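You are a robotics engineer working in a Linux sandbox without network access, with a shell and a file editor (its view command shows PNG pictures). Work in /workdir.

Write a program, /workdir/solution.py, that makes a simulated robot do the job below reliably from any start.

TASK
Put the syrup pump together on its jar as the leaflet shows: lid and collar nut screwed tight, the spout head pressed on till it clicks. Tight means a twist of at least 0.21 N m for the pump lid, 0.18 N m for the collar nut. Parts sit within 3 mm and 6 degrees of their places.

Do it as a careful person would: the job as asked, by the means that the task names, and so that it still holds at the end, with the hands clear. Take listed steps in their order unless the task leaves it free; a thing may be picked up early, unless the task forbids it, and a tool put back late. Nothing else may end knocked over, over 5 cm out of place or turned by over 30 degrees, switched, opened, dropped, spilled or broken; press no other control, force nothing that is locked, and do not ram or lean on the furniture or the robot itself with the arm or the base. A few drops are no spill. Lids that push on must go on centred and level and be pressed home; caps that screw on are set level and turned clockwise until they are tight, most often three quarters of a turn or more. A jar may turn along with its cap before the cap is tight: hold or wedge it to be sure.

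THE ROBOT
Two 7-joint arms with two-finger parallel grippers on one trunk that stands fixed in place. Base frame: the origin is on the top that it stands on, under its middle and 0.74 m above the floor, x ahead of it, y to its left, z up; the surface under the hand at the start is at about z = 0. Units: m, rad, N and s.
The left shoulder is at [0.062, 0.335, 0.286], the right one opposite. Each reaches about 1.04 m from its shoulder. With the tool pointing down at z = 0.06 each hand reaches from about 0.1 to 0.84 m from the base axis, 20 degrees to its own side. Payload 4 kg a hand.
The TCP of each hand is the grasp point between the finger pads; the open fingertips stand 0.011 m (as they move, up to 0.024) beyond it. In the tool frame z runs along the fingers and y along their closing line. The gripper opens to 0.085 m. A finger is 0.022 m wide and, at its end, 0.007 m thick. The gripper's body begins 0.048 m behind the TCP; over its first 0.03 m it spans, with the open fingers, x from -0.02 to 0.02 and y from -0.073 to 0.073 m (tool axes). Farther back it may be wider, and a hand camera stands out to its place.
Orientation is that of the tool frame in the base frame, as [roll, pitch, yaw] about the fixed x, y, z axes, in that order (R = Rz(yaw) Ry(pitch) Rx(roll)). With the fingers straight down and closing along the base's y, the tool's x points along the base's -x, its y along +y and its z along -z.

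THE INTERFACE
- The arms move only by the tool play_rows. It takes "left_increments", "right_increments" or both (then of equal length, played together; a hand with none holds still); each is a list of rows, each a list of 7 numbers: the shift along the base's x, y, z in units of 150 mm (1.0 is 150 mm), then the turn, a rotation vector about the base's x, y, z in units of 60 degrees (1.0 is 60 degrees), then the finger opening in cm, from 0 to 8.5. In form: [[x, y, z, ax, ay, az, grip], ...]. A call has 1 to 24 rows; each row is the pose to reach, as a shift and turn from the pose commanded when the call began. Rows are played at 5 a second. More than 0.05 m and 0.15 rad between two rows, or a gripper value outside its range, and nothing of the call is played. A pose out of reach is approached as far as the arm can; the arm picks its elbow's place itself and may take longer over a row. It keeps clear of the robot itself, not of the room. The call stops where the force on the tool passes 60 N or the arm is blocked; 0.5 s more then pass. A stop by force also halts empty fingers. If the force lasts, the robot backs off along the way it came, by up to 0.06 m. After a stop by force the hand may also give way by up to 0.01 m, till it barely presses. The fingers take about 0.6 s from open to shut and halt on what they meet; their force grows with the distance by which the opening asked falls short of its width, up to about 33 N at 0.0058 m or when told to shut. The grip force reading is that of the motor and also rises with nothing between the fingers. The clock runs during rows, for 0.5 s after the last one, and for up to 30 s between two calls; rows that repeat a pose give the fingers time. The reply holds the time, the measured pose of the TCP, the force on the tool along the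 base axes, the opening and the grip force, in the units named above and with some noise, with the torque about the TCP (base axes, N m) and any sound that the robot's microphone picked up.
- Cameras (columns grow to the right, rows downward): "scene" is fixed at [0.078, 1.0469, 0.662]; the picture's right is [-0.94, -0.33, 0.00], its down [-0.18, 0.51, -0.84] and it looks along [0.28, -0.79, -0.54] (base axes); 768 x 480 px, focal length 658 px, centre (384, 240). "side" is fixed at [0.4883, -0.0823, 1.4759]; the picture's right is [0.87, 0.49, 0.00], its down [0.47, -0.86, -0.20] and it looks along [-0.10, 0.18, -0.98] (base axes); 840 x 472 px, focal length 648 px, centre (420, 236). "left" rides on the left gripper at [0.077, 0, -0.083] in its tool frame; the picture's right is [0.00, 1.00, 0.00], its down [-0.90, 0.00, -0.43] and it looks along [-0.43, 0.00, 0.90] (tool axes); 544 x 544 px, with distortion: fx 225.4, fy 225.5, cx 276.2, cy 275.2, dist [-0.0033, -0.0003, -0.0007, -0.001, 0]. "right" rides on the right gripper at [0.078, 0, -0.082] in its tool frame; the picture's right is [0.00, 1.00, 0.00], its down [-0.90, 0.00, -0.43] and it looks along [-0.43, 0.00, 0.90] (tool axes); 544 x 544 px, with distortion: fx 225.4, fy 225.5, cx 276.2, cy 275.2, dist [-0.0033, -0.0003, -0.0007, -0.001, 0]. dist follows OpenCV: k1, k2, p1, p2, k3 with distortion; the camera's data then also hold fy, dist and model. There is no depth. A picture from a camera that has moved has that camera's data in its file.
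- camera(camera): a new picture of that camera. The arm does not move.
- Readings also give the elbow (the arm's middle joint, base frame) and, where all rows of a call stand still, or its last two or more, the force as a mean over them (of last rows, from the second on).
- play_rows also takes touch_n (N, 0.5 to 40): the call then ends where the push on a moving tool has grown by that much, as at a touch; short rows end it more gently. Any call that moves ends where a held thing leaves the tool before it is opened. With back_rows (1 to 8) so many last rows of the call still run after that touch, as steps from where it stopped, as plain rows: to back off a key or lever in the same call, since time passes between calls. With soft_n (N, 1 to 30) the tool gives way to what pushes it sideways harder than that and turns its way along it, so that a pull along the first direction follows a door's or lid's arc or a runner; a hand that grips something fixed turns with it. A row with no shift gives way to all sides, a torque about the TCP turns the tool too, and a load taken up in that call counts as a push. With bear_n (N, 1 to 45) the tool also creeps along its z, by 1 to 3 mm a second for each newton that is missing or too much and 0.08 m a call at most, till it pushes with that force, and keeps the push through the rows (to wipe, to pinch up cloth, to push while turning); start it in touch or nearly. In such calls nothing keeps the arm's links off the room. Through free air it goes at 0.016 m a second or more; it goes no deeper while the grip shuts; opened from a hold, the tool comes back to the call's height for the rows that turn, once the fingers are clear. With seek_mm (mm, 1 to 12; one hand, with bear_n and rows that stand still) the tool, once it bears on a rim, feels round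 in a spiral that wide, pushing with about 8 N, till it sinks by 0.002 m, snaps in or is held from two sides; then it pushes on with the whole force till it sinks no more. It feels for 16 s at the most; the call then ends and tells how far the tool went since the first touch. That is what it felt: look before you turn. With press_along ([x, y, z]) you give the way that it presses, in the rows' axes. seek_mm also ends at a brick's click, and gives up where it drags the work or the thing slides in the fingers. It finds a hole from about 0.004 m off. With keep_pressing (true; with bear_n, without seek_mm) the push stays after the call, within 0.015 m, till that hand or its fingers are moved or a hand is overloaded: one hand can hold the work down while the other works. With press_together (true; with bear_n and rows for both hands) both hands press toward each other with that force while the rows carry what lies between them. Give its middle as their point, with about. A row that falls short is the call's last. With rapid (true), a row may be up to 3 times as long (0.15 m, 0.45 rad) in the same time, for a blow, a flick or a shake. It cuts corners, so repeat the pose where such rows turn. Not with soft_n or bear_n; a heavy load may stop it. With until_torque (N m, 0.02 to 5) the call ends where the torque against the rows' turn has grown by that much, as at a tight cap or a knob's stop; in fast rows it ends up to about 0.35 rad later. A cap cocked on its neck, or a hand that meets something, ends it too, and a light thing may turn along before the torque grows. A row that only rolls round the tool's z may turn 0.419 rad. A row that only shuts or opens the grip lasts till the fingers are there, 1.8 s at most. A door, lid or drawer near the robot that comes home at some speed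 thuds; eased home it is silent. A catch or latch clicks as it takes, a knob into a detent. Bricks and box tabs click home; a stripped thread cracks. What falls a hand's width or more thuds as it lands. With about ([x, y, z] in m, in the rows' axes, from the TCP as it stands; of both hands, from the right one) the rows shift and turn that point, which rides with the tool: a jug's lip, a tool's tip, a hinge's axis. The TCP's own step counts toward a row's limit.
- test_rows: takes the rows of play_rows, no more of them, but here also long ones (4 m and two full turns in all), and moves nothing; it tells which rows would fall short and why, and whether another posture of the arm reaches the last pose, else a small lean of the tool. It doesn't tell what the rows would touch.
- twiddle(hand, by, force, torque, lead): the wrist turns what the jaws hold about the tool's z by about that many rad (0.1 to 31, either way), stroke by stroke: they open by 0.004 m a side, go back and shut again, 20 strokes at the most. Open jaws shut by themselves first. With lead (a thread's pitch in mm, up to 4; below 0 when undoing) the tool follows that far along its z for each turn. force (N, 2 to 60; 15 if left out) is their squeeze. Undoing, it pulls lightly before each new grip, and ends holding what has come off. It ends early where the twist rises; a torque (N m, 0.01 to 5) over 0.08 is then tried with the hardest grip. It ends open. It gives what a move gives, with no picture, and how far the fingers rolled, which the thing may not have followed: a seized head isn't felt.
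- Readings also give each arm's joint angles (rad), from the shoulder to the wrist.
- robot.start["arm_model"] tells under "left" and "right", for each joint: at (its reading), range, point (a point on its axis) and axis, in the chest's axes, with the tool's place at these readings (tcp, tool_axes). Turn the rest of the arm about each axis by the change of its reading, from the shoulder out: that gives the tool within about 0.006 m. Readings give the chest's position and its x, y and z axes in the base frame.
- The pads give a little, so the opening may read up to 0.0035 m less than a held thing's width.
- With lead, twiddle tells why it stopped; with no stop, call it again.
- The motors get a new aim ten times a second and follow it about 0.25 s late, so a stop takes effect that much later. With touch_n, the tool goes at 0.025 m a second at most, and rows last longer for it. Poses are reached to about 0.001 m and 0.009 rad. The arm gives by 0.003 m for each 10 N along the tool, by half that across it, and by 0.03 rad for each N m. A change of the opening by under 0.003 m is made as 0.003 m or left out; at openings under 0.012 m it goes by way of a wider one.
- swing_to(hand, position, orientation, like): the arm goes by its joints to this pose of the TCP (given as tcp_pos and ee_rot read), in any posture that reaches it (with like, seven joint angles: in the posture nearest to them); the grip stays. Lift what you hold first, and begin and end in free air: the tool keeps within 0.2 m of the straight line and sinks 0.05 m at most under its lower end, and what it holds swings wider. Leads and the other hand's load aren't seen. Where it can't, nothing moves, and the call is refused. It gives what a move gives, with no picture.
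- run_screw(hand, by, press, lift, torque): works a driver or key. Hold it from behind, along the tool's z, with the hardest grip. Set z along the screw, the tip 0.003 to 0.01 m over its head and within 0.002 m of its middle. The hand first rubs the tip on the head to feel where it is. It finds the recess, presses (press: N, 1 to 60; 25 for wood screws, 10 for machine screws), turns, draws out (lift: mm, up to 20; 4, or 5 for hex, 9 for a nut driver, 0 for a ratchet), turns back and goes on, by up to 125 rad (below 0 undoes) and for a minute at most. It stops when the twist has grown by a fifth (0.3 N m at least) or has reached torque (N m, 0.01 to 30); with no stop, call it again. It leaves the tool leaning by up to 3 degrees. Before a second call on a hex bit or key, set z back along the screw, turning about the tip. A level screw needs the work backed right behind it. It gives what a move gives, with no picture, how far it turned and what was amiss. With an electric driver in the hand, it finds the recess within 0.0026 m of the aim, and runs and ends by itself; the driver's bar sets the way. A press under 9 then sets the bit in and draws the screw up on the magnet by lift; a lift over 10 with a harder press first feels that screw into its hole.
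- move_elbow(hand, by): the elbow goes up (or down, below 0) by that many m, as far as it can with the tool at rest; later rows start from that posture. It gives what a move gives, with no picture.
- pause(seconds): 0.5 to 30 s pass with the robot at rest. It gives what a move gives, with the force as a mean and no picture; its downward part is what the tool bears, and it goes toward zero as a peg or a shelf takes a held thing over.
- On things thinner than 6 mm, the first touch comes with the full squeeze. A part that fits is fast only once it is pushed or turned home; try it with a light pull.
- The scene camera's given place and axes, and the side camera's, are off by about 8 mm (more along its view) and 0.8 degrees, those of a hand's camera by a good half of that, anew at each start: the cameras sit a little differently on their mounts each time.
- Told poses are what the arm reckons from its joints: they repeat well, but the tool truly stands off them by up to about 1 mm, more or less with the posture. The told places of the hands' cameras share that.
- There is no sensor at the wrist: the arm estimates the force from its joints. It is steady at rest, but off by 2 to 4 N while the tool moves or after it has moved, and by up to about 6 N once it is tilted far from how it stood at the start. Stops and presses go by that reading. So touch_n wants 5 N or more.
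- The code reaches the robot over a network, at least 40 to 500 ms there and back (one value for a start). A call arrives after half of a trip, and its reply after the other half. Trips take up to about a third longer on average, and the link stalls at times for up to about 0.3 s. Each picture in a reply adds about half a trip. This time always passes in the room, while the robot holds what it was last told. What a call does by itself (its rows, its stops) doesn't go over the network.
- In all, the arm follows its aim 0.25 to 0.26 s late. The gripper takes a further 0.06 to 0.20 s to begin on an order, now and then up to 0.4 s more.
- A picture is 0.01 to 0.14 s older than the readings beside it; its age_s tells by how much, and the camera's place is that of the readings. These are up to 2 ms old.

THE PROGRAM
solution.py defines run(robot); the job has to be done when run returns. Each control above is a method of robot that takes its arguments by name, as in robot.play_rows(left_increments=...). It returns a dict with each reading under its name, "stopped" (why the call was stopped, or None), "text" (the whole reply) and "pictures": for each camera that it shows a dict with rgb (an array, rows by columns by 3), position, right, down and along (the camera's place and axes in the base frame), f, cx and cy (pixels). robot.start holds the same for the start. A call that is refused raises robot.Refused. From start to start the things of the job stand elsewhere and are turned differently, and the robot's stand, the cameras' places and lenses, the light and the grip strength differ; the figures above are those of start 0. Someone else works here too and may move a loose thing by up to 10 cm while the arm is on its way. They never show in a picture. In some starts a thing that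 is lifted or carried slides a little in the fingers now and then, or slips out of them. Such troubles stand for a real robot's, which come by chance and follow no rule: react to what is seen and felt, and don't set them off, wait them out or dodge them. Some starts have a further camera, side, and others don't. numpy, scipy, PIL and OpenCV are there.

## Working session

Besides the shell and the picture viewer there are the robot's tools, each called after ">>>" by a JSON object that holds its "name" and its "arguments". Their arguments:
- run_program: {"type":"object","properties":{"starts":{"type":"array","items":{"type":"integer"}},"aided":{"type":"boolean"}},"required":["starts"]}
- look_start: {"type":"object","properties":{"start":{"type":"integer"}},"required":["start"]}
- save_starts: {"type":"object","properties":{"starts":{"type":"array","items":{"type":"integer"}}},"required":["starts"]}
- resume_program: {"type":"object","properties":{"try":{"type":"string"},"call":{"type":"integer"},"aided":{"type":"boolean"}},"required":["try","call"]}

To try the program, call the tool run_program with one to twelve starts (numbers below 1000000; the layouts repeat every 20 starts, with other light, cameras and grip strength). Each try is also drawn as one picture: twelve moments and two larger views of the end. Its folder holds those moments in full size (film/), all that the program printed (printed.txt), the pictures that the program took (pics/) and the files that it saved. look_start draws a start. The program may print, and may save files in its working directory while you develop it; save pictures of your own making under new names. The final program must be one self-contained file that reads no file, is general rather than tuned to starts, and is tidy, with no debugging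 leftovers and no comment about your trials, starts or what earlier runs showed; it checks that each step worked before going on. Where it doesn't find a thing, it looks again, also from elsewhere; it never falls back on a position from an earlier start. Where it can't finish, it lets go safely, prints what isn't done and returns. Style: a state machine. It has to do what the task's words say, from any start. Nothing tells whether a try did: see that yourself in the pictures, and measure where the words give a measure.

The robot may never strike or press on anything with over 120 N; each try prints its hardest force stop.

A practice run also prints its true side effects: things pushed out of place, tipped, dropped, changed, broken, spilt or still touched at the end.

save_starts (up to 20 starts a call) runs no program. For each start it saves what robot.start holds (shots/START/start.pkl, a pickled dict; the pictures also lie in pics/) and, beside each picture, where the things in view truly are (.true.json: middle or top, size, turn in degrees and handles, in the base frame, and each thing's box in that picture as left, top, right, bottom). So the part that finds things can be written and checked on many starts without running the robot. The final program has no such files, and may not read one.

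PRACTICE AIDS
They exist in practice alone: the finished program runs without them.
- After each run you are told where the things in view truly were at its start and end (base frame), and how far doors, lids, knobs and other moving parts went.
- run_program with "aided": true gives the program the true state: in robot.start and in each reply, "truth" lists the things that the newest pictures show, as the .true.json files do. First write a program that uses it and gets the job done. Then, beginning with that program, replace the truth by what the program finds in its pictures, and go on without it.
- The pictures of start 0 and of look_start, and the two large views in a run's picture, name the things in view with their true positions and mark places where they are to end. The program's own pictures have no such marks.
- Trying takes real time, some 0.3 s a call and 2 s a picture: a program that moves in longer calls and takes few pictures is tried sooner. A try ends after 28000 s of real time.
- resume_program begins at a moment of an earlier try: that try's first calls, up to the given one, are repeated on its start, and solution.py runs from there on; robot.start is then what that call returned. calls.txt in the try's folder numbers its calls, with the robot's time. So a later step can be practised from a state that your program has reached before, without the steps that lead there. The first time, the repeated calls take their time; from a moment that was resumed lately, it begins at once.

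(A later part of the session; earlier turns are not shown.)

```bash
cd /workdir && cat src/60_finding.py src/65_eyes.py
```

```text
# ----------------------------------------------------------------------------
# Finding things: where their colour shows in all views, which pose explains the edges there
# ----------------------------------------------------------------------------

CELL = 0.003
TOP_SIZE = np.array([1.25, 0.88])
LEVEL = np.eye(3)[:2]
HUNCH, LIKELY, SURE = 0.4, 0.6, 0.88


def top_grid(corners, cell):
    """Points on the top between two corners."""
    x, y = np.meshgrid(*[np.arange(low, high, cell) for low, high in np.transpose(corners)], indexing="ij")
    return np.stack([x, y, np.zeros_like(x)], axis=-1)


def wood_shade(views):
    """The usual shade of the top in these views."""
    spots = top_grid([(0.03, -0.36), (0.63, 0.42)], 0.018).reshape(-1, 3)
    samples = np.vstack([look_up(view.shades(), view.project(spots[view.sees(spots)])) for view in views])
    return np.median(samples[samples[:, 0] < np.percentile(samples[:, 0], 30) + 0.12], axis=0)


def top_corners(views):
    """Two opposite corners of the top: where a rectangle of its size, either way round, covers the most wood."""
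    grid = top_grid([(-0.4, -1.1), (1.4, 1.1)], 0.005)
    spots = grid.reshape(-1, 3)
    seen = np.array([view.sees(spots) / length(spots - view.eye) ** 2 for view in views])
    wood = np.array([look_up(view.tint("wood"), view.project(spots)) for view in views])
    vote = (seen * (wood - 0.4)).sum(axis=0).reshape(grid.shape[:2])
    options = []
    for size in (TOP_SIZE, TOP_SIZE[::-1]):
        cover = ndimage.uniform_filter(vote, np.rint(size / 0.005).astype(int), mode="constant")
        middle = grid[np.unravel_index(np.argmax(cover), cover.shape)][:2]
        options.append((cover.max(), np.array([middle - size / 2, middle + size / 2])))
    return max(options, key=score_of)[1]


def likeness(thing, pose, views, screens=(), step=0.0, count=0):
    """How well edges and colour bear the thing out (about 1 where it is), and its pose, at the best level shift."""
    offsets = (np.array(list(np.ndindex(2 * count + 1, 2 * count + 1))) - count) * step @ LEVEL
    centre, total, weight = transform(pose, thing.centre), np.zeros(len(offsets)), 200 if thing is LEAFLET else 10
    for view in views:
        points, pixels, normals = view.edges(thing.shapes, pose, screens)
        skin = transform(pose, thing.skin)
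        skin = view.project(skin[view.sees(skin, screens)])
        if len(points) < 6:
            continue
        moves = (view.project(centre + offsets) - view.project(centre))[:, None]
        blur = 2.0 ** np.clip(np.rint(np.log2(0.4 * step * view.focal[0] / length(centre - view.eye) + 0.5)), -0.5, 3)
        twice = np.column_stack([normals[:, 0] ** 2 - normals[:, 1] ** 2, 2 * normals[:, 0] * normals[:, 1]])
        sparse = slice(None, None, 1 + len(points) // 150)
        score = np.sum(look_up(view.grain(blur), pixels[sparse] + moves) * twice[sparse], axis=2).mean(axis=1)
        if len(skin):
            rim = cv2.convexHull(view.project(transform(pose, thing.body)).astype(np.float32))[:, 0]
            rim = np.vstack([rim + share * (np.roll(rim, 1, axis=0) - rim) for share in (0, 0.33, 0.67)])
            halo = rim + 0.1 * (rim - rim.mean(axis=0)) + 2 * unit(rim - rim.mean(axis=0))
            inside, outside = (look_up(view.tint(thing.colour), spots + moves).mean(axis=1) for spots in (skin, halo))
            score = (score + inside - 0.7 * outside) / 2
        total += len(points) * score
        weight += len(points)
    return total.max() / weight / thing.clarity, pose_of(offsets[np.argmax(total)]) @ pose


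def likely_spots(thing, views, world):
    """The places, best first, where a patch of the thing's colour and size shows from all sides."""
    grid = top_grid(world.top + [[0.015], [-0.015]], CELL)
    if RACK in world.poses and thing not in (JAR, LEAFLET):
        grid[(np.abs(transform(inverse(world.poses[RACK]), grid))[..., :2] < (0.11, 0.035)).all(axis=2), 2] = 0.008
    covers = [(other, pose) for other, pose in world.others(thing) if other is not RACK]
    if LID in world.stacked and thing is not JAR:
        grid[length(grid[..., :2] - world.poses[LID][:2, 3]) < LID.size, 2] = world.poses[LID][2, 3] + 0.0133
    level = grid + UP * {JAR.name: 0.11, LEAFLET.name: 0.06}.get(thing.name, min(thing.height / 2, 0.014))
    shown, seen = np.zeros(grid.shape[:2]), np.zeros(grid.shape[:2])
    for view in views:
        pixels = view.project(level).astype(np.float32)
        open_ = view.block(view.free.copy(), [transform(pose, hull) for other, pose in covers for hull in other.hulls])
        in_sight = np.isinf(np.where(grid[..., 2] > 0.05, look_up(view.free, pixels), look_up(open_, pixels)))
        weight = in_sight / length(level - view.eye) ** 2
        shown += weight * cv2.remap(view.tint(thing.colour), pixels, None, cv2.INTER_LINEAR)
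        seen += weight
    share = shown / (seen + 2)
    near, wide = (ndimage.uniform_filter(share, 1 + 2 * int(factor * thing.size / CELL), mode="nearest")
                  for factor in (0.7, 2.2))
    merit = near - 0.8 * wide
    if LEAFLET in world.poses and thing is not LEAFLET:
        merit[(np.abs(transform(inverse(world.poses[LEAFLET]), grid))[..., :2] < (0.21, 0.096)).all(axis=2)] = 0
    while merit.max() > 0.04:
        peak = np.unravel_index(np.argmax(merit), merit.shape)
        labels = ndimage.label((merit > 0.5 * merit[peak]) & (length(grid - grid[peak]) < 5 * thing.size))[0]
        patch = labels == labels[peak]
        yield np.r_[grid[patch].mean(axis=0)[:2], grid[peak][2]]
        merit[ndimage.distance_transform_edt(~patch) * CELL < 0.7 * thing.size] = 0


def nearest(views, point, screens=()):
    """The five views nearest to the point; those that show it come first."""
    return sorted(views, key=lambda view: length(view.eye - point) + (not view.sees(point[None], screens)[0]))[:5]


def settle(thing, pose, views, screens, sway):
    """Fit a thing that may be off by about sway: as it would rest and, unless it stands flat, also free to lean.

    Gives the score, which is about 1 where the thing is, and the pose.
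    """
    levelled, reach, finds = thing.levelled(pose), int(np.clip(sway / 0.004, 3, 10)), []
    floor = thing.lowest(pose) * (thing.lowest(pose) > 0.004)
    for loose in (False, True) if abs(pose[2, 2]) < 0.999 else (False,):
        guess = pose if loose else shift(z=floor - thing.lowest(levelled)) @ levelled
        rise, lean = (0.003, 0.08) if loose else (0.0003, 0.0003)
        ways = freedom([*sway * LEVEL, rise * UP], [*lean * LEVEL, 0.15 * UP])
        found, match = fit(thing.shapes, guess, views, ways, None, screens, (reach, reach, 3, 2, 2))
        doubt = loose * (0.04 + 18 * max(0, -thing.lowest(found)))
        finds.append((0.7 * (likeness(thing, found, views, screens)[0] + match) - doubt, found))
    return max(finds, key=score_of)


def examine(thing, spot, views, screens):
    """The scores and poses of the ways in which the thing may lie near a spot, where most of it is in sight."""
    views = nearest(views, spot + UP * min(thing.height / 2, 0.1), screens)
    step, trials = max(0.0015, thing.size / 5), []
    for rest in thing.rests + thing.leans:
        spread = np.sqrt(np.mean(length(transform(rest, thing.cloud - thing.centre)[:, :2]) ** 2))
        count = 1 if thing.round and abs(rest[2, 2]) > 0.999 else int(np.clip(np.pi * spread / step, 8, 40))
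        attitudes = [turn(z=2 * np.pi * i / count) @ rest for i in range(count)]
        sweep = [likeness(thing, thing.resting(attitude, spot), views[:3], (), step, 6) for attitude in attitudes]
        trials += sorted(sweep, key=score_of, reverse=True)[:3]
    best = max(trials, key=score_of)[0]
    finds = [settle(thing, pose @ turn(z=angle), views, screens, 3 * step)
             for score, pose in trials if score > 0.7 * best for angle in windings(thing)]
    return [(score, pose) for score, pose in finds
            if max(view.sees(transform(pose, thing.cloud), screens).mean() for view in views) > 0.45 * (thing in STEPS)]


def windings(thing):
    """The turns about its own axis in which to try a thing.

    Which way the spring's coils begin is not kept, and the spout head may have rolled a little in the fingers.
    """
    return {SPRING: np.arange(4) * np.pi / 2, SPOUT: (0, 0.07, -0.07, 0.14, -0.14)}.get(thing, (0,))


def refind(thing, pose, views, screens, span=0.008):
    """The score and pose of a thing that should be within about span of the given pose."""
    views = nearest(views, transform(pose, thing.centre))
    guesses = [likeness(thing, pose @ turn(z=angle), views, screens, span / 8, 8)[1] for angle in windings(thing)]
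    score, found = max((settle(thing, guess, views, screens, span / 2) for guess in [pose, *guesses]), key=score_of)
    return score, found @ turn(z=yaw_of(inverse(found) @ pose) if thing is SPRING else 0)


def turned_as_seen(thing, pose, views, screens):
    """The pose turned about its z as the clearest view alone shows it: views that disagree a little skew a turn."""
    ways = freedom(0.002 * LEVEL, [0.06 * UP])
    fits = [fit(thing.shapes, pose, [view], ways, None, screens, (6, 4, 3, 2, 2)) for view in views]
    return pose @ turn(z=yaw_of(inverse(pose) @ max(fits, key=lambda item: item[1])[0]))


def fit_held(part, view, inside):
    """Where the part sits in the tool's frame: as expected, unless the view shows that it slid or tipped.

    A round part has to show that more plainly than the spout head, whose nozzle is a long pointer.
    """
    x, y, z = view.tool[:3, :3].T
    expected, pivot, plainness = view.tool @ inside, transform(view.tool, (0, 0, 0.012)), 1 if part.spins else 0.1

    def attempt(drop, tip, looseness):
        ways = freedom([0.0007 * x, 0.0003 * y, 0.0007 * z, 0.003 * looseness * UP],
                       [0.003 * x, 0.04 * looseness * y, 0.003 * z, 0.03 * expected[:3, 2]])
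        guess = pose_of(pivot - UP * drop) @ turn(*tip * y) @ pose_of(-pivot) @ expected
        pose, match = fit(part.shapes, guess, [view], ways, pivot, (), (5, 4, 3, 2, 2))
        rise, tipped = (transform(pose @ inverse(expected), pivot) - pivot)[2], lean_of(inverse(expected) @ pose)
        doubt = max(50 * rise, -5 * rise) + (0.07 * (looseness == 1) + min(0.2, 2.2 * tipped)) * plainness
        return match + 0.5 * likeness(part, pose, [view])[0] - doubt, pose

    slid = [attempt(drop, tip, 1) for drop in (0, 0.003, 0.006, 0.009, 0.013, 0.017)
            for tip in (0, 0.12, -0.12, 0.3, -0.3, 0.5, -0.5)]
    return inverse(view.tool) @ max([attempt(0, 0, 0.15), *slid], key=score_of)[1]


def bore_contrast(view, jar):
    """How much lighter the middle of the barrel's floor is than its rim, seen straight down the bore.

    The floor is dark; the ball lights up its middle, and the spring then its rim too.
    """
    offsets = 0.0007 * (np.array(list(np.ndindex(5, 5))) - 2) @ LEVEL
    rings = [transform(jar, offsets[:, None] + circle(*ring, 24)[0]) for ring in ((0.0053, 0.091), (0.0092, 0.088))]
    middle, rim = np.median(look_up(view.shades()[..., 2], view.project(np.array(rings))), axis=2)
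    return (middle - rim)[np.argmin(rim)]


def label_bearing(views, jar):
    """The direction that the jar's dark label faces, or None as long as no end of it has been seen well."""
    out, votes = heading(np.arange(360) * DEGREE), np.zeros(360)
    for view in views:
        facing, light = np.sum(unit((view.eye - jar[:3, 3] - out * JAR.size)[:, :2]) * out[:, :2], axis=1), []
        for height in (0.027, 0.040, 0.079, 0.092):
            points = jar[:3, 3] + out * JAR.size + UP * height
            pixels = view.project(points)[None].astype(np.float32)
            seen = view.sees(points, [(LID, jar @ shift(z=LID.seat))]) & (facing > 0.3)
            light.append(np.where(seen, cv2.remap(view.shades()[..., 2], pixels, None, cv2.INTER_LINEAR)[0], np.nan))
        darker = np.fmax(*np.clip([light[0] - light[1], light[3] - light[2]], 0, 0.7))
        votes += np.nan_to_num(darker / 0.35 - 1) * facing
    cover = ndimage.uniform_filter1d(votes, 103, mode="wrap") * 103
    best = np.argmax(cover)
    distinct = cover[best] - max(cover[best - 8], cover[(best + 8) % 360])
    return best * DEGREE if cover[best] > 8 and distinct > 3 else None


class Eyes:
    """Takes views with the hand cameras and keeps the world up to date with them.

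    misses are finds that were not borne out, and hunches the spots where something missing may have shown.
    """

    def __init__(self, rig, world):
        self.rig, self.world = rig, world
        self.first = rig.robot.start["pictures"]
        self.told = {arm: inverse(arm.pose) @ camera_pose(self.first[arm.name]) for arm in rig.arms}
        self.mounts, self.woods = {}, {}
        self.misses, self.hunches = [], []

    def shoot(self, arm):
        """A picture, with the tool's pose and the bodies that cover the robot in it."""
        picture = self.rig.picture(arm)
        tool = camera_pose(picture) @ inverse(self.told[arm])
        covers = [transform(tool, hull) for hull in gripper_hulls(arm.opening)]
        covers += [post.hull() for post in self.world.posts]
        for each in self.rig.arms:
            centres, radii = each.outline(each.joints[None])
            spheres = list(zip(centres[0], radii))
            covers += [centre + 0.85 * radius * SPHERE for centre, radius in spheres[:9 if each is arm else None]]
        return picture, tool, covers

    def develop(self, arm, shots):
        """Views from shots; the first ones of a camera also show where it sits and how it renders the wood."""
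        if arm not in self.mounts:
            self.mounts[arm] = find_mount([self.first[arm.name]] + [shot[0] for shot in shots], self.told[arm])[0]
        views = []
        for picture, tool, covers in shots:
            view = View(picture, tool @ self.mounts[arm])
            view.block(view.free, covers)
            views.append(view)
        if arm not in self.woods:
            self.woods[arm] = wood_shade(views)
        for view, (_, tool, _) in zip(views, shots):
            view.wood, view.tool = self.woods[arm], tool
        return views

    def look(self, arm):
        return self.develop(arm, [self.shoot(arm)])[0]

    def sights(self, arm, tools, thing, held=()):
        """For each tool pose, how many points on the thing's edges the camera would see; of the jar, only its top."""
        view = View(self.first[arm.name], self.mounts[arm])
        view.block(view.free, gripper_hulls(arm.order or arm.opening))
        model, pose = self.model(thing), self.world.poses[thing]

        def sight(tool):
            screens = [(other, inverse(tool) @ place) for other, place in self.world.others(thing)]
            points = view.edges(model.shapes, inverse(tool) @ pose, [*screens, *held])[0]
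            return np.sum(transform(tool, points)[:, 2] > LID.seat - 0.005) if thing is JAR else len(points)
        return np.array([sight(tool) for tool in tools])

    def model(self, thing):
        return self.world.pump() if thing is JAR else thing

    def refind(self, thing, views):
        pose = self.world.poses[thing]
        return refind(self.model(thing), shift(z=-pose[2, 3] * (thing is JAR)) @ pose, views, self.world.others(thing))

    def is_there(self, thing, pose, views):
        """Whether the thing shows at that pose in the latest view that has much of it in sight."""
        model, screens = self.model(thing), self.world.others(thing)
        counts = [len(view.edges(model.shapes, pose, screens)[0]) for view in views]
        latest = [view for view, count in zip(views, counts) if count >= 0.4 * max(counts)][-1:]
        if thing is JAR:
            return fit(model.shapes, pose, latest, freedom(0.001 * np.eye(3)), None, screens, (3, 2))[1] > 0.28
        match = fit(model.shapes, pose, latest, freedom(0.0003 * np.eye(3)), None, screens, (2,))[1]
        return match > (0.3 if thing is LID else 0.42) or likeness(model, pose, latest, screens)[0] > 0.8 * LIKELY

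    def lies_otherwise(self, part, views):
        """Whether a close look shows a loose part in another attitude than was thought; if so, that is noted."""
        pose = self.world.poses[part]
        spot = np.r_[transform(pose, part.centre)[:2], max(0, part.lowest(pose))]
        finds = [self.discount(part, find) for find in examine(part, spot, views, self.world.others(part))]
        score, other = max(finds, key=score_of, default=(0, pose))
        turned = length(gap(pose, other)[1]) if part is SPOUT else lean_of(inverse(pose) @ other)
        alike = part is BALL or turned < 0.25 or part is SPRING and turned > np.pi - 0.25
        if alike or score < max(LIKELY, self.discount(part, self.refind(part, views))[0] + 0.03):
            return False
        self.world.put(part, other)
        return True

    def find_on_pump(self, part, height, views):
        """The score of a part on the pump and its pose in the jar's frame: at the expected height, or higher."""
        jar, screens = self.world.poses[JAR], self.world.others(part)

        def tints(pose):
            skin = transform(pose, part.skin)
            shown = [look_up(view.tint(part.colour), view.project(skin[view.sees(skin, screens)])) for view in views]
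            return np.concatenate([[0], *shown])

        spins = [jar @ shift(z=height) @ turn(z=spin * DEGREE) for spin in range(0, 360 if part is SPOUT else 1, 3)]
        merits = ndimage.gaussian_filter1d([np.sum(tints(pose) - 0.5) for pose in spins], 1, mode="wrap")
        guess = spins[np.argmax(merits)]
        ways = freedom([*0.0007 * LEVEL, 0.002 * UP], [*0.03 * LEVEL, 0.06 * UP])
        finds = []
        for rise in (0, 0.004, 0.008, 0.013, 0.02, 0.03, 0.045, 0.06):
            pose, match = fit(part.shapes, guess @ shift(z=rise), views, ways, None, screens, (4, 4, 3, 2, 2))
            vivid = 0.7 * (tints(pose).mean() - 0.45) if part.colour in ("blue", "yellow", "red") else 0
            finds.append((1.6 * match + vivid - 0.15 * (rise > 0), pose))
        score, pose = max(finds, key=score_of)
        return score, inverse(jar) @ (pose if part.spins else turned_as_seen(part, pose, views, screens))

    def discount(self, thing, find, unusual=0.0):
        """A find counts for less each time that it was not borne out, and by unusual if the thing is overturned.

        So does a part that leans on nothing, or lies at the top's edge, where the background may pass for it.
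        """
        score, pose = find
        missed = sum(other is thing and length(place[:3, 3] - pose[:3, 3]) < 0.015 and place[:3, 2] @ pose[:3, 2] > 0.5
                     for other, place in self.misses)
        score -= 0.12 * missed + unusual * (abs(pose - thing.rests[0])[2, 2] > 0.25)
        if thing in STEPS:
            cloud, leans = transform(pose, thing.cloud), length(gap(pose, thing.levelled(pose))[1]) > 0.15
            score -= 0.2 * (leans and self.world.distance(cloud, [thing], top=False).min() > 0.01)
            score -= 0.1 * (self.world.from_edge(cloud.mean(axis=0)) < 0.03)
        return score, pose

    def finds(self, thing, views):
        """Lists of scores and poses, one for each place where the thing may be; the likeliest places come first."""
        world, screens = self.world, self.world.others(thing)
        if thing in world.poses:
            yield [self.refind(thing, views)]
        if thing is PLUNGER and RACK in world.poses:
            score, pose = refind(thing, world.poses[RACK] @ RACK_SOCKET, views, screens, 0.002)
            yield [(1.3 * score, pose)]
        if JAR in world.poses and thing is world.next_part() and thing not in IN_BORE:
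            jar = world.poses[JAR]
            score, place = self.find_on_pump(thing, thing.landing, nearest(views, jar[:3, 3] + UP * thing.landing))
            yield [(score, jar @ place)]
        spots = list(islice(likely_spots(thing, views, world), 5))
        if thing is LEAFLET:
            spots[2:2] = [spot + 0.12 * heading(angle) for spot in spots[:2] for angle in np.arange(4) * np.pi / 2]
        for spot in spots:
            finds = examine(self.model(thing), spot, views, screens)
            if thing is LEAFLET:
                best = sorted(finds, key=score_of)[-1:]
                finds = [refind(thing, pose, views, screens, 0.09) for score, pose in best if score > LIKELY / 2]
            yield [(score, pose) for score, pose in finds if world.has_room_for(thing, pose)]

    def update(self, views, keep=False):
        """Search for what is not known; unless told to keep it, see that the rest is still in its place."""
        world, self.hunches = self.world, []
        if world.top is None:
            world.top = top_corners(views)
        for thing in THINGS:
            if thing in world.stacked or keep and thing in world.poses:
                continue
            best = []
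            for finds in filter(None, self.finds(thing, views)):
                best.append(max((self.discount(thing, find, 0.06) for find in finds), key=score_of))
                if best[-1][0] > SURE and thing is not LEAFLET:
                    break
            best.sort(key=score_of, reverse=True)
            if best and best[0][0] > LIKELY:
                world.put(thing, best[0][1])
            elif thing not in (RACK, LEAFLET):
                world.take(thing)
                self.hunches += islice(likely_spots(thing, views, world), 1)
                self.hunches += [transform(pose, thing.centre) for score, pose in best[:2] if score > HUNCH]
        if LEAFLET in world.poses:
            world.place_wall()
```

```bash
cd /workdir && cat src/80_job.py
```

```text
# ----------------------------------------------------------------------------
# The job: each state is a method that does one step, checks it and returns the next state
# ----------------------------------------------------------------------------

SURVEY_STATIONS = [(0.36, 0.22), (0.33, 0.20), (0.38, 0.24), (0.30, 0.20)]
SURVEY_HEIGHT = 0.36
MAX_SETBACKS, MAX_PLANS, MAX_SEARCHES, MAX_FAILED_CHECKS = 8, 20, 4, 5
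LIGHT_TWIST, FIRM_TWIST = dict(bear_n=10, until_torque=0.42), dict(bear_n=16, until_torque=0.62)
BALL_CONTRAST = 0.53
TROUBLES = Setback, ValueError, LookupError  # a fit or a plan that cannot be worked out counts as a setback too


class Job:
    """plan is the move in hand, and inside the pose of the held part in the tool's frame."""

    def __init__(self, robot):
        self.rig = Rig(robot)
        self.world = World(self.rig.arms)
        self.planner = Planner(self.rig, self.world)
        self.chooser = Chooser(self.planner)
        self.eyes = Eyes(self.rig, self.world)
        self.done, self.driven, self.counts, self.turned = [], set(), Counter(), Counter()
        self.plan, self.inside, self.label_read = None, None, False

    def run(self):
        state = self.survey
        while state:
            try:
                state = state()
            except TROUBLES as setback:
                print(f"{state.__name__}: {setback}")
                state = self.recover if self.count("setbacks") <= MAX_SETBACKS else self.finish

    @property
    def part(self):
        """The part whose turn it is."""
        return STEPS[min(len(self.done), len(STEPS) - 1)]

    def count(self, what):
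        """Count one more of something for the present step, and give the sum."""
        self.counts[what, self.part] += 1
        return self.counts[what, self.part]

    # ---- Looking round

    def survey(self):
        """Look at the whole top with both hands, each turned four ways."""
        views, first = [], self.world.top is None
        for arm in reversed(self.rig.arms):
            side, shots = np.sign(arm.base[1]), []
            unwind = -np.sign(arm.joints[6] * arm.axes[6, 2])
            arm.order = FULL_OPENING
            for quarter, (x, y) in enumerate(SURVEY_STATIONS):
                station = pointing_down((x, side * y, SURVEY_HEIGHT), unwind * quarter * np.pi / 2)
                try:
                    self.planner.try_in_turn([(arm, station)], tidy=not first)
                except NoWay:
                    continue
                shots.append(self.eyes.shoot(arm))
            views += self.eyes.develop(arm, shots or [self.eyes.shoot(arm)])
        self.eyes.update(views)
        self.label_read = False
        if first and any(thing not in self.world.poses for thing in THINGS):
            return self.search
        loose = self.part in self.world.poses and self.part not in self.world.stacked
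        return self.check if loose and self.on_axis(self.world.poses[self.part]) else self.choose

    def search(self):
        """Look for what is missing from closer by: where something like it showed, and then all over the top."""
        round_ = self.count("searches")
        if round_ > MAX_SEARCHES:
            return self.finish
        inset = np.array([(0.14 + 0.06 * round_, 0.06 + 0.06 * round_), (-0.1, -0.05)])
        grid, yaws = top_grid(self.world.top + inset, 0.27).reshape(-1, 3), SPINS[::3]
        for spots, heights in ((self.eyes.hunches, (0.12, 0.2, 0.28)), (grid, (0.31, 0.37))):
            views = []
            for spot in spots:
                poses = np.array([pointing_down(spot + UP * height, yaw) for height in heights for yaw in yaws])
                costs = np.add.outer(15 * np.array(heights), np.cos(yaws - 2.4 * (round_ + len(views)))).ravel()
                with suppress(NoWay):
                    views.append(self.eyes.look(self.planner.visit(self.rig.arms, poses, costs)))
            if views:
                self.eyes.update(views, keep=True)
            if all(thing in self.world.poses for thing in THINGS):
                break
        return self.choose

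    def read_label(self):
        """The spout is to point a quarter turn from the jar's label: look for that from all round, then squarely."""
        views = []
        for arm in self.rig.arms:
            arm.order = FULL_OPENING
        sightings = (self.sight_label(bearing * np.pi / 4, views) for bearing in (0, 4, 2, 6, 1, 5, 3, 7))
        facing = next((sighting for sighting in sightings if sighting is not None), None)
        if facing is None:
            print("the jar's label could not be seen, so the spout may point another way than in the leaflet")
        else:
            squarely = self.sight_label(facing, views)
            yaw = (facing if squarely is None else squarely) + np.pi / 2
            self.world.put(JAR, pose_of(self.world.poses[JAR][:3, 3]) @ turn(z=yaw))
        self.label_read = True
        return self.choose

    def sight_label(self, bearing, views):
        """Add a view of the jar's wall from about that bearing; gives the way that the label faces, or None."""
        choices = [(bearing + aside, distance, height) for aside in (0, 0.3, -0.3)
                   for distance, height in ((0.17, 0.245), (0.12, 0.25), (0.23, 0.28))]
        poses = np.array([pointing_down(self.world.poses[JAR][:3, 3] + heading(angle) * distance + UP * height,
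                                        angle + np.pi) for angle, distance, height in choices])
        costs = [abs(angle - bearing) + 5 * height for angle, _, height in choices]
        try:
            views.append(self.eyes.look(self.planner.visit(self.rig.arms, poses, costs)))
        except NoWay:
            return None
        self.confirm(JAR, views[-1:])
        return label_bearing(views, self.world.poses[JAR])

    def confirm(self, thing, views):
        """Refit a thing that should be in view, and give how far that moved it."""
        before = self.world.poses[thing]
        pose = self.eyes.refind(thing, views)[1]
        if not self.eyes.is_there(thing, pose, views):
            self.eyes.misses.append((thing, before))
            raise Setback(f"the {thing.name} is not where it was")
        self.world.put(thing, pose)
        return length(transform(pose, thing.corners) - transform(before, thing.corners)).max()

    # ---- Taking a part

    def choose(self):
        """Decide what to take next, with which hand and by which hold."""
        part = self.part
        if len(self.done) == len(STEPS) or self.count("plans") > MAX_PLANS:
            return self.finish
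        if JAR not in self.world.poses or part not in self.world.poses:
            return self.search
        if part is SPOUT and not self.label_read:
            return self.read_label
        if part in self.world.stacked and (part in self.driven or part not in DRIVEN):
            return self.check
        plan = self.chooser.to_drive(part) if part in self.world.stacked else self.chooser.to_build(part)
        if plan is None:
            self.eyes.misses.append((part, self.world.poses[part]))
            raise Setback(f"no hand can take the {part.name} as it lies")
        self.plan = plan
        return self.approach

    @property
    def grasp(self):
        """The tool pose of the planned hold."""
        return self.world.poses[self.plan.part] @ self.plan.hold.pose

    def approach(self):
        """Bring the hand over the part, and go on only if two looks agree on where it is."""
        _, part, arm, hold, target, _ = self.plan
        thing, grasp = JAR if part in self.world.stacked else part, self.grasp
        later = [] if target is None else [shift(z=rise) @ target @ hold.pose for rise in (0, 0.12)]
        arm.order = hold.width + PLAY
        hovers = [grasp @ shift(x, y, -0.07) for x, y in ((-0.035, 0), (-0.02, 0.03), (-0.02, -0.03), (0, 0))]
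        hovers = [hover for hover in hovers
                  if self.planner.hand_clearance(between(grasp @ BACK_OFF, hover, 3), arm.order).min() > 0.012]
        hovers = [*[hovers[i] for i in np.argsort(-self.eyes.sights(arm, hovers, thing))[:2]], grasp @ BACK_OFF]
        try:
            self.planner.park(self.rig.other(arm), [grasp, *later])
            self.planner.try_in_turn([(arm, hover) for hover in hovers], then=[grasp @ BACK_OFF, grasp])
        except NoWay:
            self.chooser.shunned.append((arm, grasp))
            return self.choose
        views = [self.eyes.look(arm)]
        if thing is part and self.eyes.lies_otherwise(part, views) or self.confirm(thing, views) > 0.005:
            return self.choose
        self.rig.insist(self.rig.glide(arm, self.grasp @ BACK_OFF, self.grasp @ shift(z=-0.035)))
        views.append(self.eyes.look(arm))
        if self.confirm(thing, views) > 0.0025 or self.planner.hand_clearance(self.grasp[None], arm.order)[0] < -0.001:
            return self.choose
        return self.grip

    def grip(self):
        """Feel the way in, shut the fingers and check the width."""
        _, part, arm, hold, target, _ = self.plan
        self.rig.insist(self.rig.glide(arm, self.grasp @ shift(z=-0.03)))
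        self.rig.glide(arm, self.grasp, step=0.005, touch_n=10)
        arrived = length(gap(arm.pose, self.grasp)[0]) < 0.003
        if arrived:
            self.rig.set_fingers(arm, 0)
        if not (arrived and self.holding(0.0023)):
            self.chooser.shunned.append((arm, self.grasp))
            self.eyes.misses.append((part, self.world.poses[part]))
            self.let_go()
            raise Setback(f"the fingers did not get hold of the {part.name}")
        if target is None:
            return self.press if part is SPOUT else self.screw
        self.world.take(part)
        self.take_up(inverse(hold.pose))
        return self.lift

    def holding(self, excess=0.004):
        return -0.005 < self.plan.arm.opening - self.plan.hold.width < excess

    def take_up(self, inside):
        """Note where the held part sits in the tool's frame."""
        points = transform(inside, self.plan.part.cloud[::2])
        self.inside, self.plan.arm.load = inside, np.column_stack([points, np.full(len(points), 0.003)])

    def look_at_load(self):
        """Take a view, and see that the part is still in the fingers and how it sits there."""
        view = self.eyes.look(self.plan.arm)
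        if not self.holding():
            raise Setback(f"the {self.plan.part.name} slipped out of the fingers")
        if self.plan.part not in IN_BORE:
            self.take_up(fit_held(self.plan.part, view, self.inside))
        view.block(view.free, [transform(view.tool @ self.inside, hull) for hull in self.plan.part.hulls])
        return view

    def lift(self):
        """Lift the part clear of where it lay."""
        arm = self.plan.arm
        rise = max(0.02, self.over_pump() - self.foot_height()) if self.on_axis(arm.pose @ self.inside) else 0.02
        self.rig.insist(self.rig.glide(arm, shift(z=rise) @ arm.aim))
        return self.align if self.plan.final else self.set_down

    def on_axis(self, pose, within=0.015):
        return JAR in self.world.poses and length((pose - self.world.poses[JAR])[:2, 3]) < within

    def over_pump(self):
        return self.world.pump().height + 0.019

    def set_down(self):
        """Put the part down in the open."""
        _, part, arm, _, target, _ = self.plan
        down = target @ inverse(self.inside)
        self.planner.park(self.rig.other(arm), [down])
        self.planner.travel(arm, shift(z=0.03) @ down, then=[down, down @ BACK_OFF])
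        self.look_at_load()
        self.rig.insist(self.rig.glide(arm, shift(z=0.02) @ target @ inverse(self.inside)))
        self.lower(shift(z=-0.003) @ target @ inverse(self.inside))
        self.world.put(part, target)
        self.let_go()
        if part.stays(target):
            return self.choose
        away = between(arm.aim, arm.aim @ shift(z=-0.09), 9)
        blocked = self.planner.hand_clearance(away, arm.order, skip=[part]) < 0.005
        self.rig.play(arm, away[:max(1, np.argmax(np.r_[blocked, True]))])
        return self.survey

    # ---- Building it in

    def tool_for(self, height):
        """The tool pose that holds the part upright on the pump's axis, with its foot at that height."""
        jar, part = self.world.poses[JAR], self.plan.part
        spin = 0.0 if part is SPOUT else yaw_of(self.plan.target @ self.plan.hold.pose @ self.inside) - yaw_of(jar)
        return jar @ shift(z=height) @ turn(z=spin) @ inverse(self.inside)

    def align(self):
        """Measure the pump and the held part with the same camera, and bring the part over its place."""
        _, part, arm, _, _, _ = self.plan
        if self.count("plans") > MAX_PLANS:
            return self.finish
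        over, low = self.tool_for(self.over_pump()), self.tool_for(part.release)
        self.planner.park(self.rig.other(arm), [over, low])
        beside = [between(over, moved(over, out * distance + UP * 0.015), 4)
                  for out in heading(SPINS[::3]) for distance in (0.05, 0.11, 0.18)]
        stands = np.array([over, *[way[-1] for way in beside
                                   if self.planner.hand_clearance(way, arm.opening, arm.load).min() > 0.006]])
        costs = (length((stands - arm.aim)[:, :2, 3]) + 2 * length((stands - over)[:, :2, 3])
                 + 0.005 * np.maximum(0, 140 - self.eyes.sights(arm, stands, JAR, [(part, self.inside)])))
        stands = [*stands[np.argsort(costs)[:3]], over]
        self.planner.try_in_turn([(arm, stand) for stand in stands], then=[over, low, low @ BACK_OFF])
        views = [self.look_at_load()]
        if self.confirm(JAR, views) > 0.008:
            return self.align
        if not self.on_axis(arm.pose @ self.inside, 0.04):
            self.rig.insist(self.rig.glide(arm, self.tool_for(self.over_pump())))
            views.append(self.look_at_load())
            if self.confirm(JAR, views) > 0.005:
                return self.align
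        self.rig.insist(self.rig.glide(arm, self.tool_for(self.over_pump() - 0.011)))
        return self.insert

    def lower(self, goal):
        """Feel the way down to the goal, as far as the fingers stay clear."""
        arm = self.plan.arm
        path = between(arm.aim, goal, 80)
        blocked = self.planner.hand_clearance(path, arm.opening + 0.004) < 0.0005
        self.rig.glide(arm, path[max(0, np.argmax(np.r_[blocked, True]) - 1)], step=0.004, touch_n=8)
        if not self.holding():
            raise Setback(f"the {self.plan.part.name} slipped out of the fingers")

    def foot_height(self):
        return (self.plan.arm.pose @ self.inside)[2, 3]

    def insert(self):
        """Lower the part into its place; if it stands too high, feel round for the way in, or measure again."""
        _, part, arm, _, _, _ = self.plan
        highest = part.release + 0.001
        self.lower(self.tool_for(part.landing - 0.003))
        if self.foot_height() > highest:
            self.lower(self.tool_for(part.landing - 0.003))
        if self.foot_height() > highest:
            reply = self.rig.stay(arm, 3, bear_n=8, seek_mm=4, press_along=[0, 0, -1])
            highest += 0.003 * ("two sides" in (reply["stopped"] or ""))
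            self.lower(shift(z=part.landing - 0.003 - self.foot_height()) @ arm.aim)
        if self.foot_height() <= highest:
            self.world.stack(part, shift(z=part.landing))
            self.inside, arm.load = None, NO_LOAD
            return self.press if part is SPOUT else self.release
        print(f"insert: the {part.name} stands {1000 * (self.foot_height() - part.landing):.0f} mm high")
        self.rig.insist(self.rig.glide(arm, shift(z=self.over_pump() - self.foot_height()) @ arm.aim))
        if self.count("jams") % 2 == 0:
            raise Setback(f"the {part.name} does not go into its place")
        return self.align

    def press(self):
        """Set the spout head true if it is not, and press it on, harder and harder, till it clicks."""
        arm, jar, place = self.plan.arm, self.world.poses[JAR], self.world.stacked[SPOUT]
        true = shift(z=place[2, 3])
        if length(gap(place, true)[1]) > DEGREE:
            self.rig.glide(arm, jar @ true @ inverse(jar @ place) @ arm.aim, until_torque=0.42)
        for force in (15, 25, 35, 45, 45) if place[2, 3] > SPOUT.seat + 0.003 else ():
            if "snap" in self.rig.stay(arm, 6, bear_n=force, press_along=[0, 0, -1])["text"]:
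                break
        self.driven.add(SPOUT)
        return self.release

    def release(self):
        self.let_go()
        return self.check

    def let_go(self):
        """Open the fingers and draw the hand back along them."""
        arm = self.plan.arm
        self.rig.glide(arm, arm.pose)
        self.rig.set_fingers(arm, self.plan.hold.width + PLAY)
        self.inside, arm.load = None, NO_LOAD
        self.rig.glide(arm, arm.aim @ BACK_OFF)

    def screw(self):
        """Turn the part clockwise, stroke by stroke, till it stops and a firmer twist from a fresh grip stops too."""
        _, part, arm, _, _, _ = self.plan
        stops, free, limit = 0, part.thread - 0.7, max(part.thread, self.turned[part]) + np.pi
        while stops < 2:
            if self.turned[part] > limit or self.count("strokes") > 80:
                raise Setback(f"the {part.name} does not get tight")
            if self.free_roll(1) + self.free_roll(-1) < 0.5:
                self.chooser.shunned.append((arm, arm.pose))
                raise Setback(f"the {arm.name} arm has no room to turn the {part.name}")
            careful = stops or self.turned[part] > free - 0.1
            angle = min(self.free_roll(1), 0.5 if careful else free - self.turned[part])
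            effort = FIRM_TWIST if stops else LIGHT_TWIST
            stopped = angle > 0.05 and self.twist(angle, 0.022 if careful else ROW_TURN, effort)
            stops = stops + 1 if stopped else 0
            if stops == 1 or stops == 0 and self.free_roll(1) < 0.3:
                wanted = part.thread + 0.7 - self.turned[part] - self.free_roll(1)
                self.regrip(min(self.free_roll(-1), max(0.7, wanted)))
        self.driven.add(part)
        return self.release

    def free_roll(self, sense):
        """How far the hand can roll about its own axis, clockwise (1) or back (-1)."""
        arm, planner = self.plan.arm, self.planner
        path = np.array([arm.aim @ turn(z=sense * ROW_TURN * row) for row in range(1, ROWS_PER_CALL + 1)])
        joints = planner.follow(arm, arm.joints[None], path[None])[0][0]
        room_now = planner.arm_clearance(arm, arm.joints[None])[0]
        good = ((arm.slack(joints) > min(0.2, arm.slack(arm.joints) - 0.02))
                & (planner.arm_clearance(arm, joints) > min(0.03, room_now - 0.003))
                & (planner.hand_clearance(path, self.plan.hold.width + PLAY, skip=[JAR, *self.world.stacked]) > 0.008))
        return ROW_TURN * np.argmin(np.r_[good, False])

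    def twist(self, angle, step, effort):
        """One stroke, pressing down so that the jar stays; tells whether the torque stopped it.

        The hand circles the pump's axis as it turns, which tells where that is.
        """
        arm, jar = self.plan.arm, self.world.poses[JAR]
        start, rows = arm.pose, int(np.ceil(angle / step - 1e-6))
        _, reply = self.rig.play(arm, [arm.aim @ turn(z=angle * row / rows) for row in range(1, rows + 1)], **effort)
        self.world.put(JAR, moved(jar, ((start + arm.pose) / 2 - jar)[:3, 3] * (1, 1, 0)))
        self.turned[self.plan.part] += wrap(yaw_of(start) - yaw_of(arm.pose) - 2) + 2
        return "torque" in (reply["stopped"] or "")

    def regrip(self, back):
        """Open, roll back round the pump's axis and grip again."""
        _, part, arm, hold, _, _ = self.plan
        self.rig.glide(arm, arm.pose)
        self.rig.set_fingers(arm, hold.width + PLAY)
        foot = np.interp(self.turned[part], (0, part.thread), (part.landing, part.seat))
        start = self.world.poses[JAR] @ shift(z=foot) @ hold.pose
        start = start @ turn(z=wrap(yaw_of(start) - yaw_of(arm.aim)))
        self.rig.insist(self.rig.glide(arm, start, start @ turn(z=-back / 2), start @ turn(z=-back)))
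        self.rig.set_fingers(arm, 0)
        if not self.holding():
            raise Setback(f"the fingers did not shut on the {part.name}")

    def check(self):
        """See that the part sits where it should; if it does not, it is to be driven home or put in anew."""
        part, views = self.part, []
        height = part.seat if part in self.driven else part.landing
        self.world.stack(part, shift(z=height))
        if part in IN_BORE:
            return self.check_bore
        for attempt in range(3):
            at_hand = attempt == 0 and self.plan and self.on_axis(self.plan.arm.pose, 0.09)
            views.append(self.eyes.look(self.plan.arm) if at_hand else self.look_at_pump(2.1 * attempt))
            if part is SPOUT and attempt == 0:
                views.append(self.look_at_pump(0, down_the_axis=True))
            self.confirm(JAR, views)
            score, place = self.eyes.find_on_pump(part, height, views)
            if score > LIKELY and part.sits_true(place, height):
                if part in self.driven or part not in DRIVEN:
                    self.done.append(part)
                return self.choose
        print(f"check: the {part.name} is not in its place")
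        if self.count("failed checks") > MAX_FAILED_CHECKS:
            return self.finish
        if score > LIKELY and (part in self.driven or self.turned[part]):
            self.driven.discard(part)
            self.world.stack(part, pose_of(UP * place[2, 3], place[:3, :3] if part is SPOUT else np.eye(3)))
            return self.choose
        self.driven.discard(part)
        self.world.take(part)
        if score < LIKELY:
            return self.survey
        self.world.put(part, self.world.poses[JAR] @ place)
        return self.choose

    def check_bore(self):
        """Look straight down the barrel to see that the ball, or the spring round it, lies on its floor."""
        part = self.part
        for attempt in range(2):
            view = self.look_at_pump(np.pi * attempt, down_the_axis=True)
            self.confirm(JAR, [view])
            if (bore_contrast(view, self.world.poses[JAR]) > BALL_CONTRAST) == (part is BALL):
                self.done.append(part)
                return self.choose
        print(f"check: the {part.name} is not in the barrel")
        self.world.take(part)
        return self.survey

    def look_at_pump(self, bearing, down_the_axis=False):
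        """A view from above the pump, with the hand or the camera over it; a bearing over 0 turns the hand."""
        arms = [self.plan.arm] if self.plan else self.rig.arms
        top = self.world.poses[JAR] @ shift(z=self.world.pump().height + 0.05)
        aside = shift(*-self.eyes.mounts[arms[0]][:2, 3], 0.02) if down_the_axis else np.eye(4)
        poses = np.array([top @ turn(z=spin) @ POINT_DOWN @ aside for spin in SPINS[::2]])
        return self.eyes.look(self.planner.visit(arms, poses, np.cos(SPINS[::2] - bearing) * (bearing > 0)))

    # ---- When things go wrong

    def recover(self):
        """Set down what is still held, draw the hand back and take a fresh look."""
        held = self.inside is not None and self.holding()
        if held and self.count("set-downs") < 4:
            plan = self.chooser.to_set_down(self.plan, self.inside)
            if plan:
                self.plan = plan
                self.set_down()
        fell_in = self.inside is not None and self.plan.part in IN_BORE and self.on_axis(self.plan.arm.pose, 0.04)
        self.empty_hand()
        return self.check if fell_in else self.survey

    def empty_hand(self):
        """Let go, but of a carried part only once it is as low as it will go."""
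        if self.inside is not None and self.holding():
            self.lower(shift(z=-0.5) @ self.plan.arm.aim)
        if self.plan and self.plan.arm.order == 0:
            self.let_go()

    def finish(self):
        """Take the hands clear and say what, if anything, is not done."""
        for step in (self.empty_hand, *[partial(self.planner.park, arm) for arm in self.rig.arms]):
            try:
                step()
            except TROUBLES as setback:
                print(f"finish: {setback}")
        missing = [part.name for part in STEPS if part not in self.done]
        print("not done: " + ", ".join(missing) if missing else "the pump is put together")
        return None


def run(robot):
    Job(robot).run()
```

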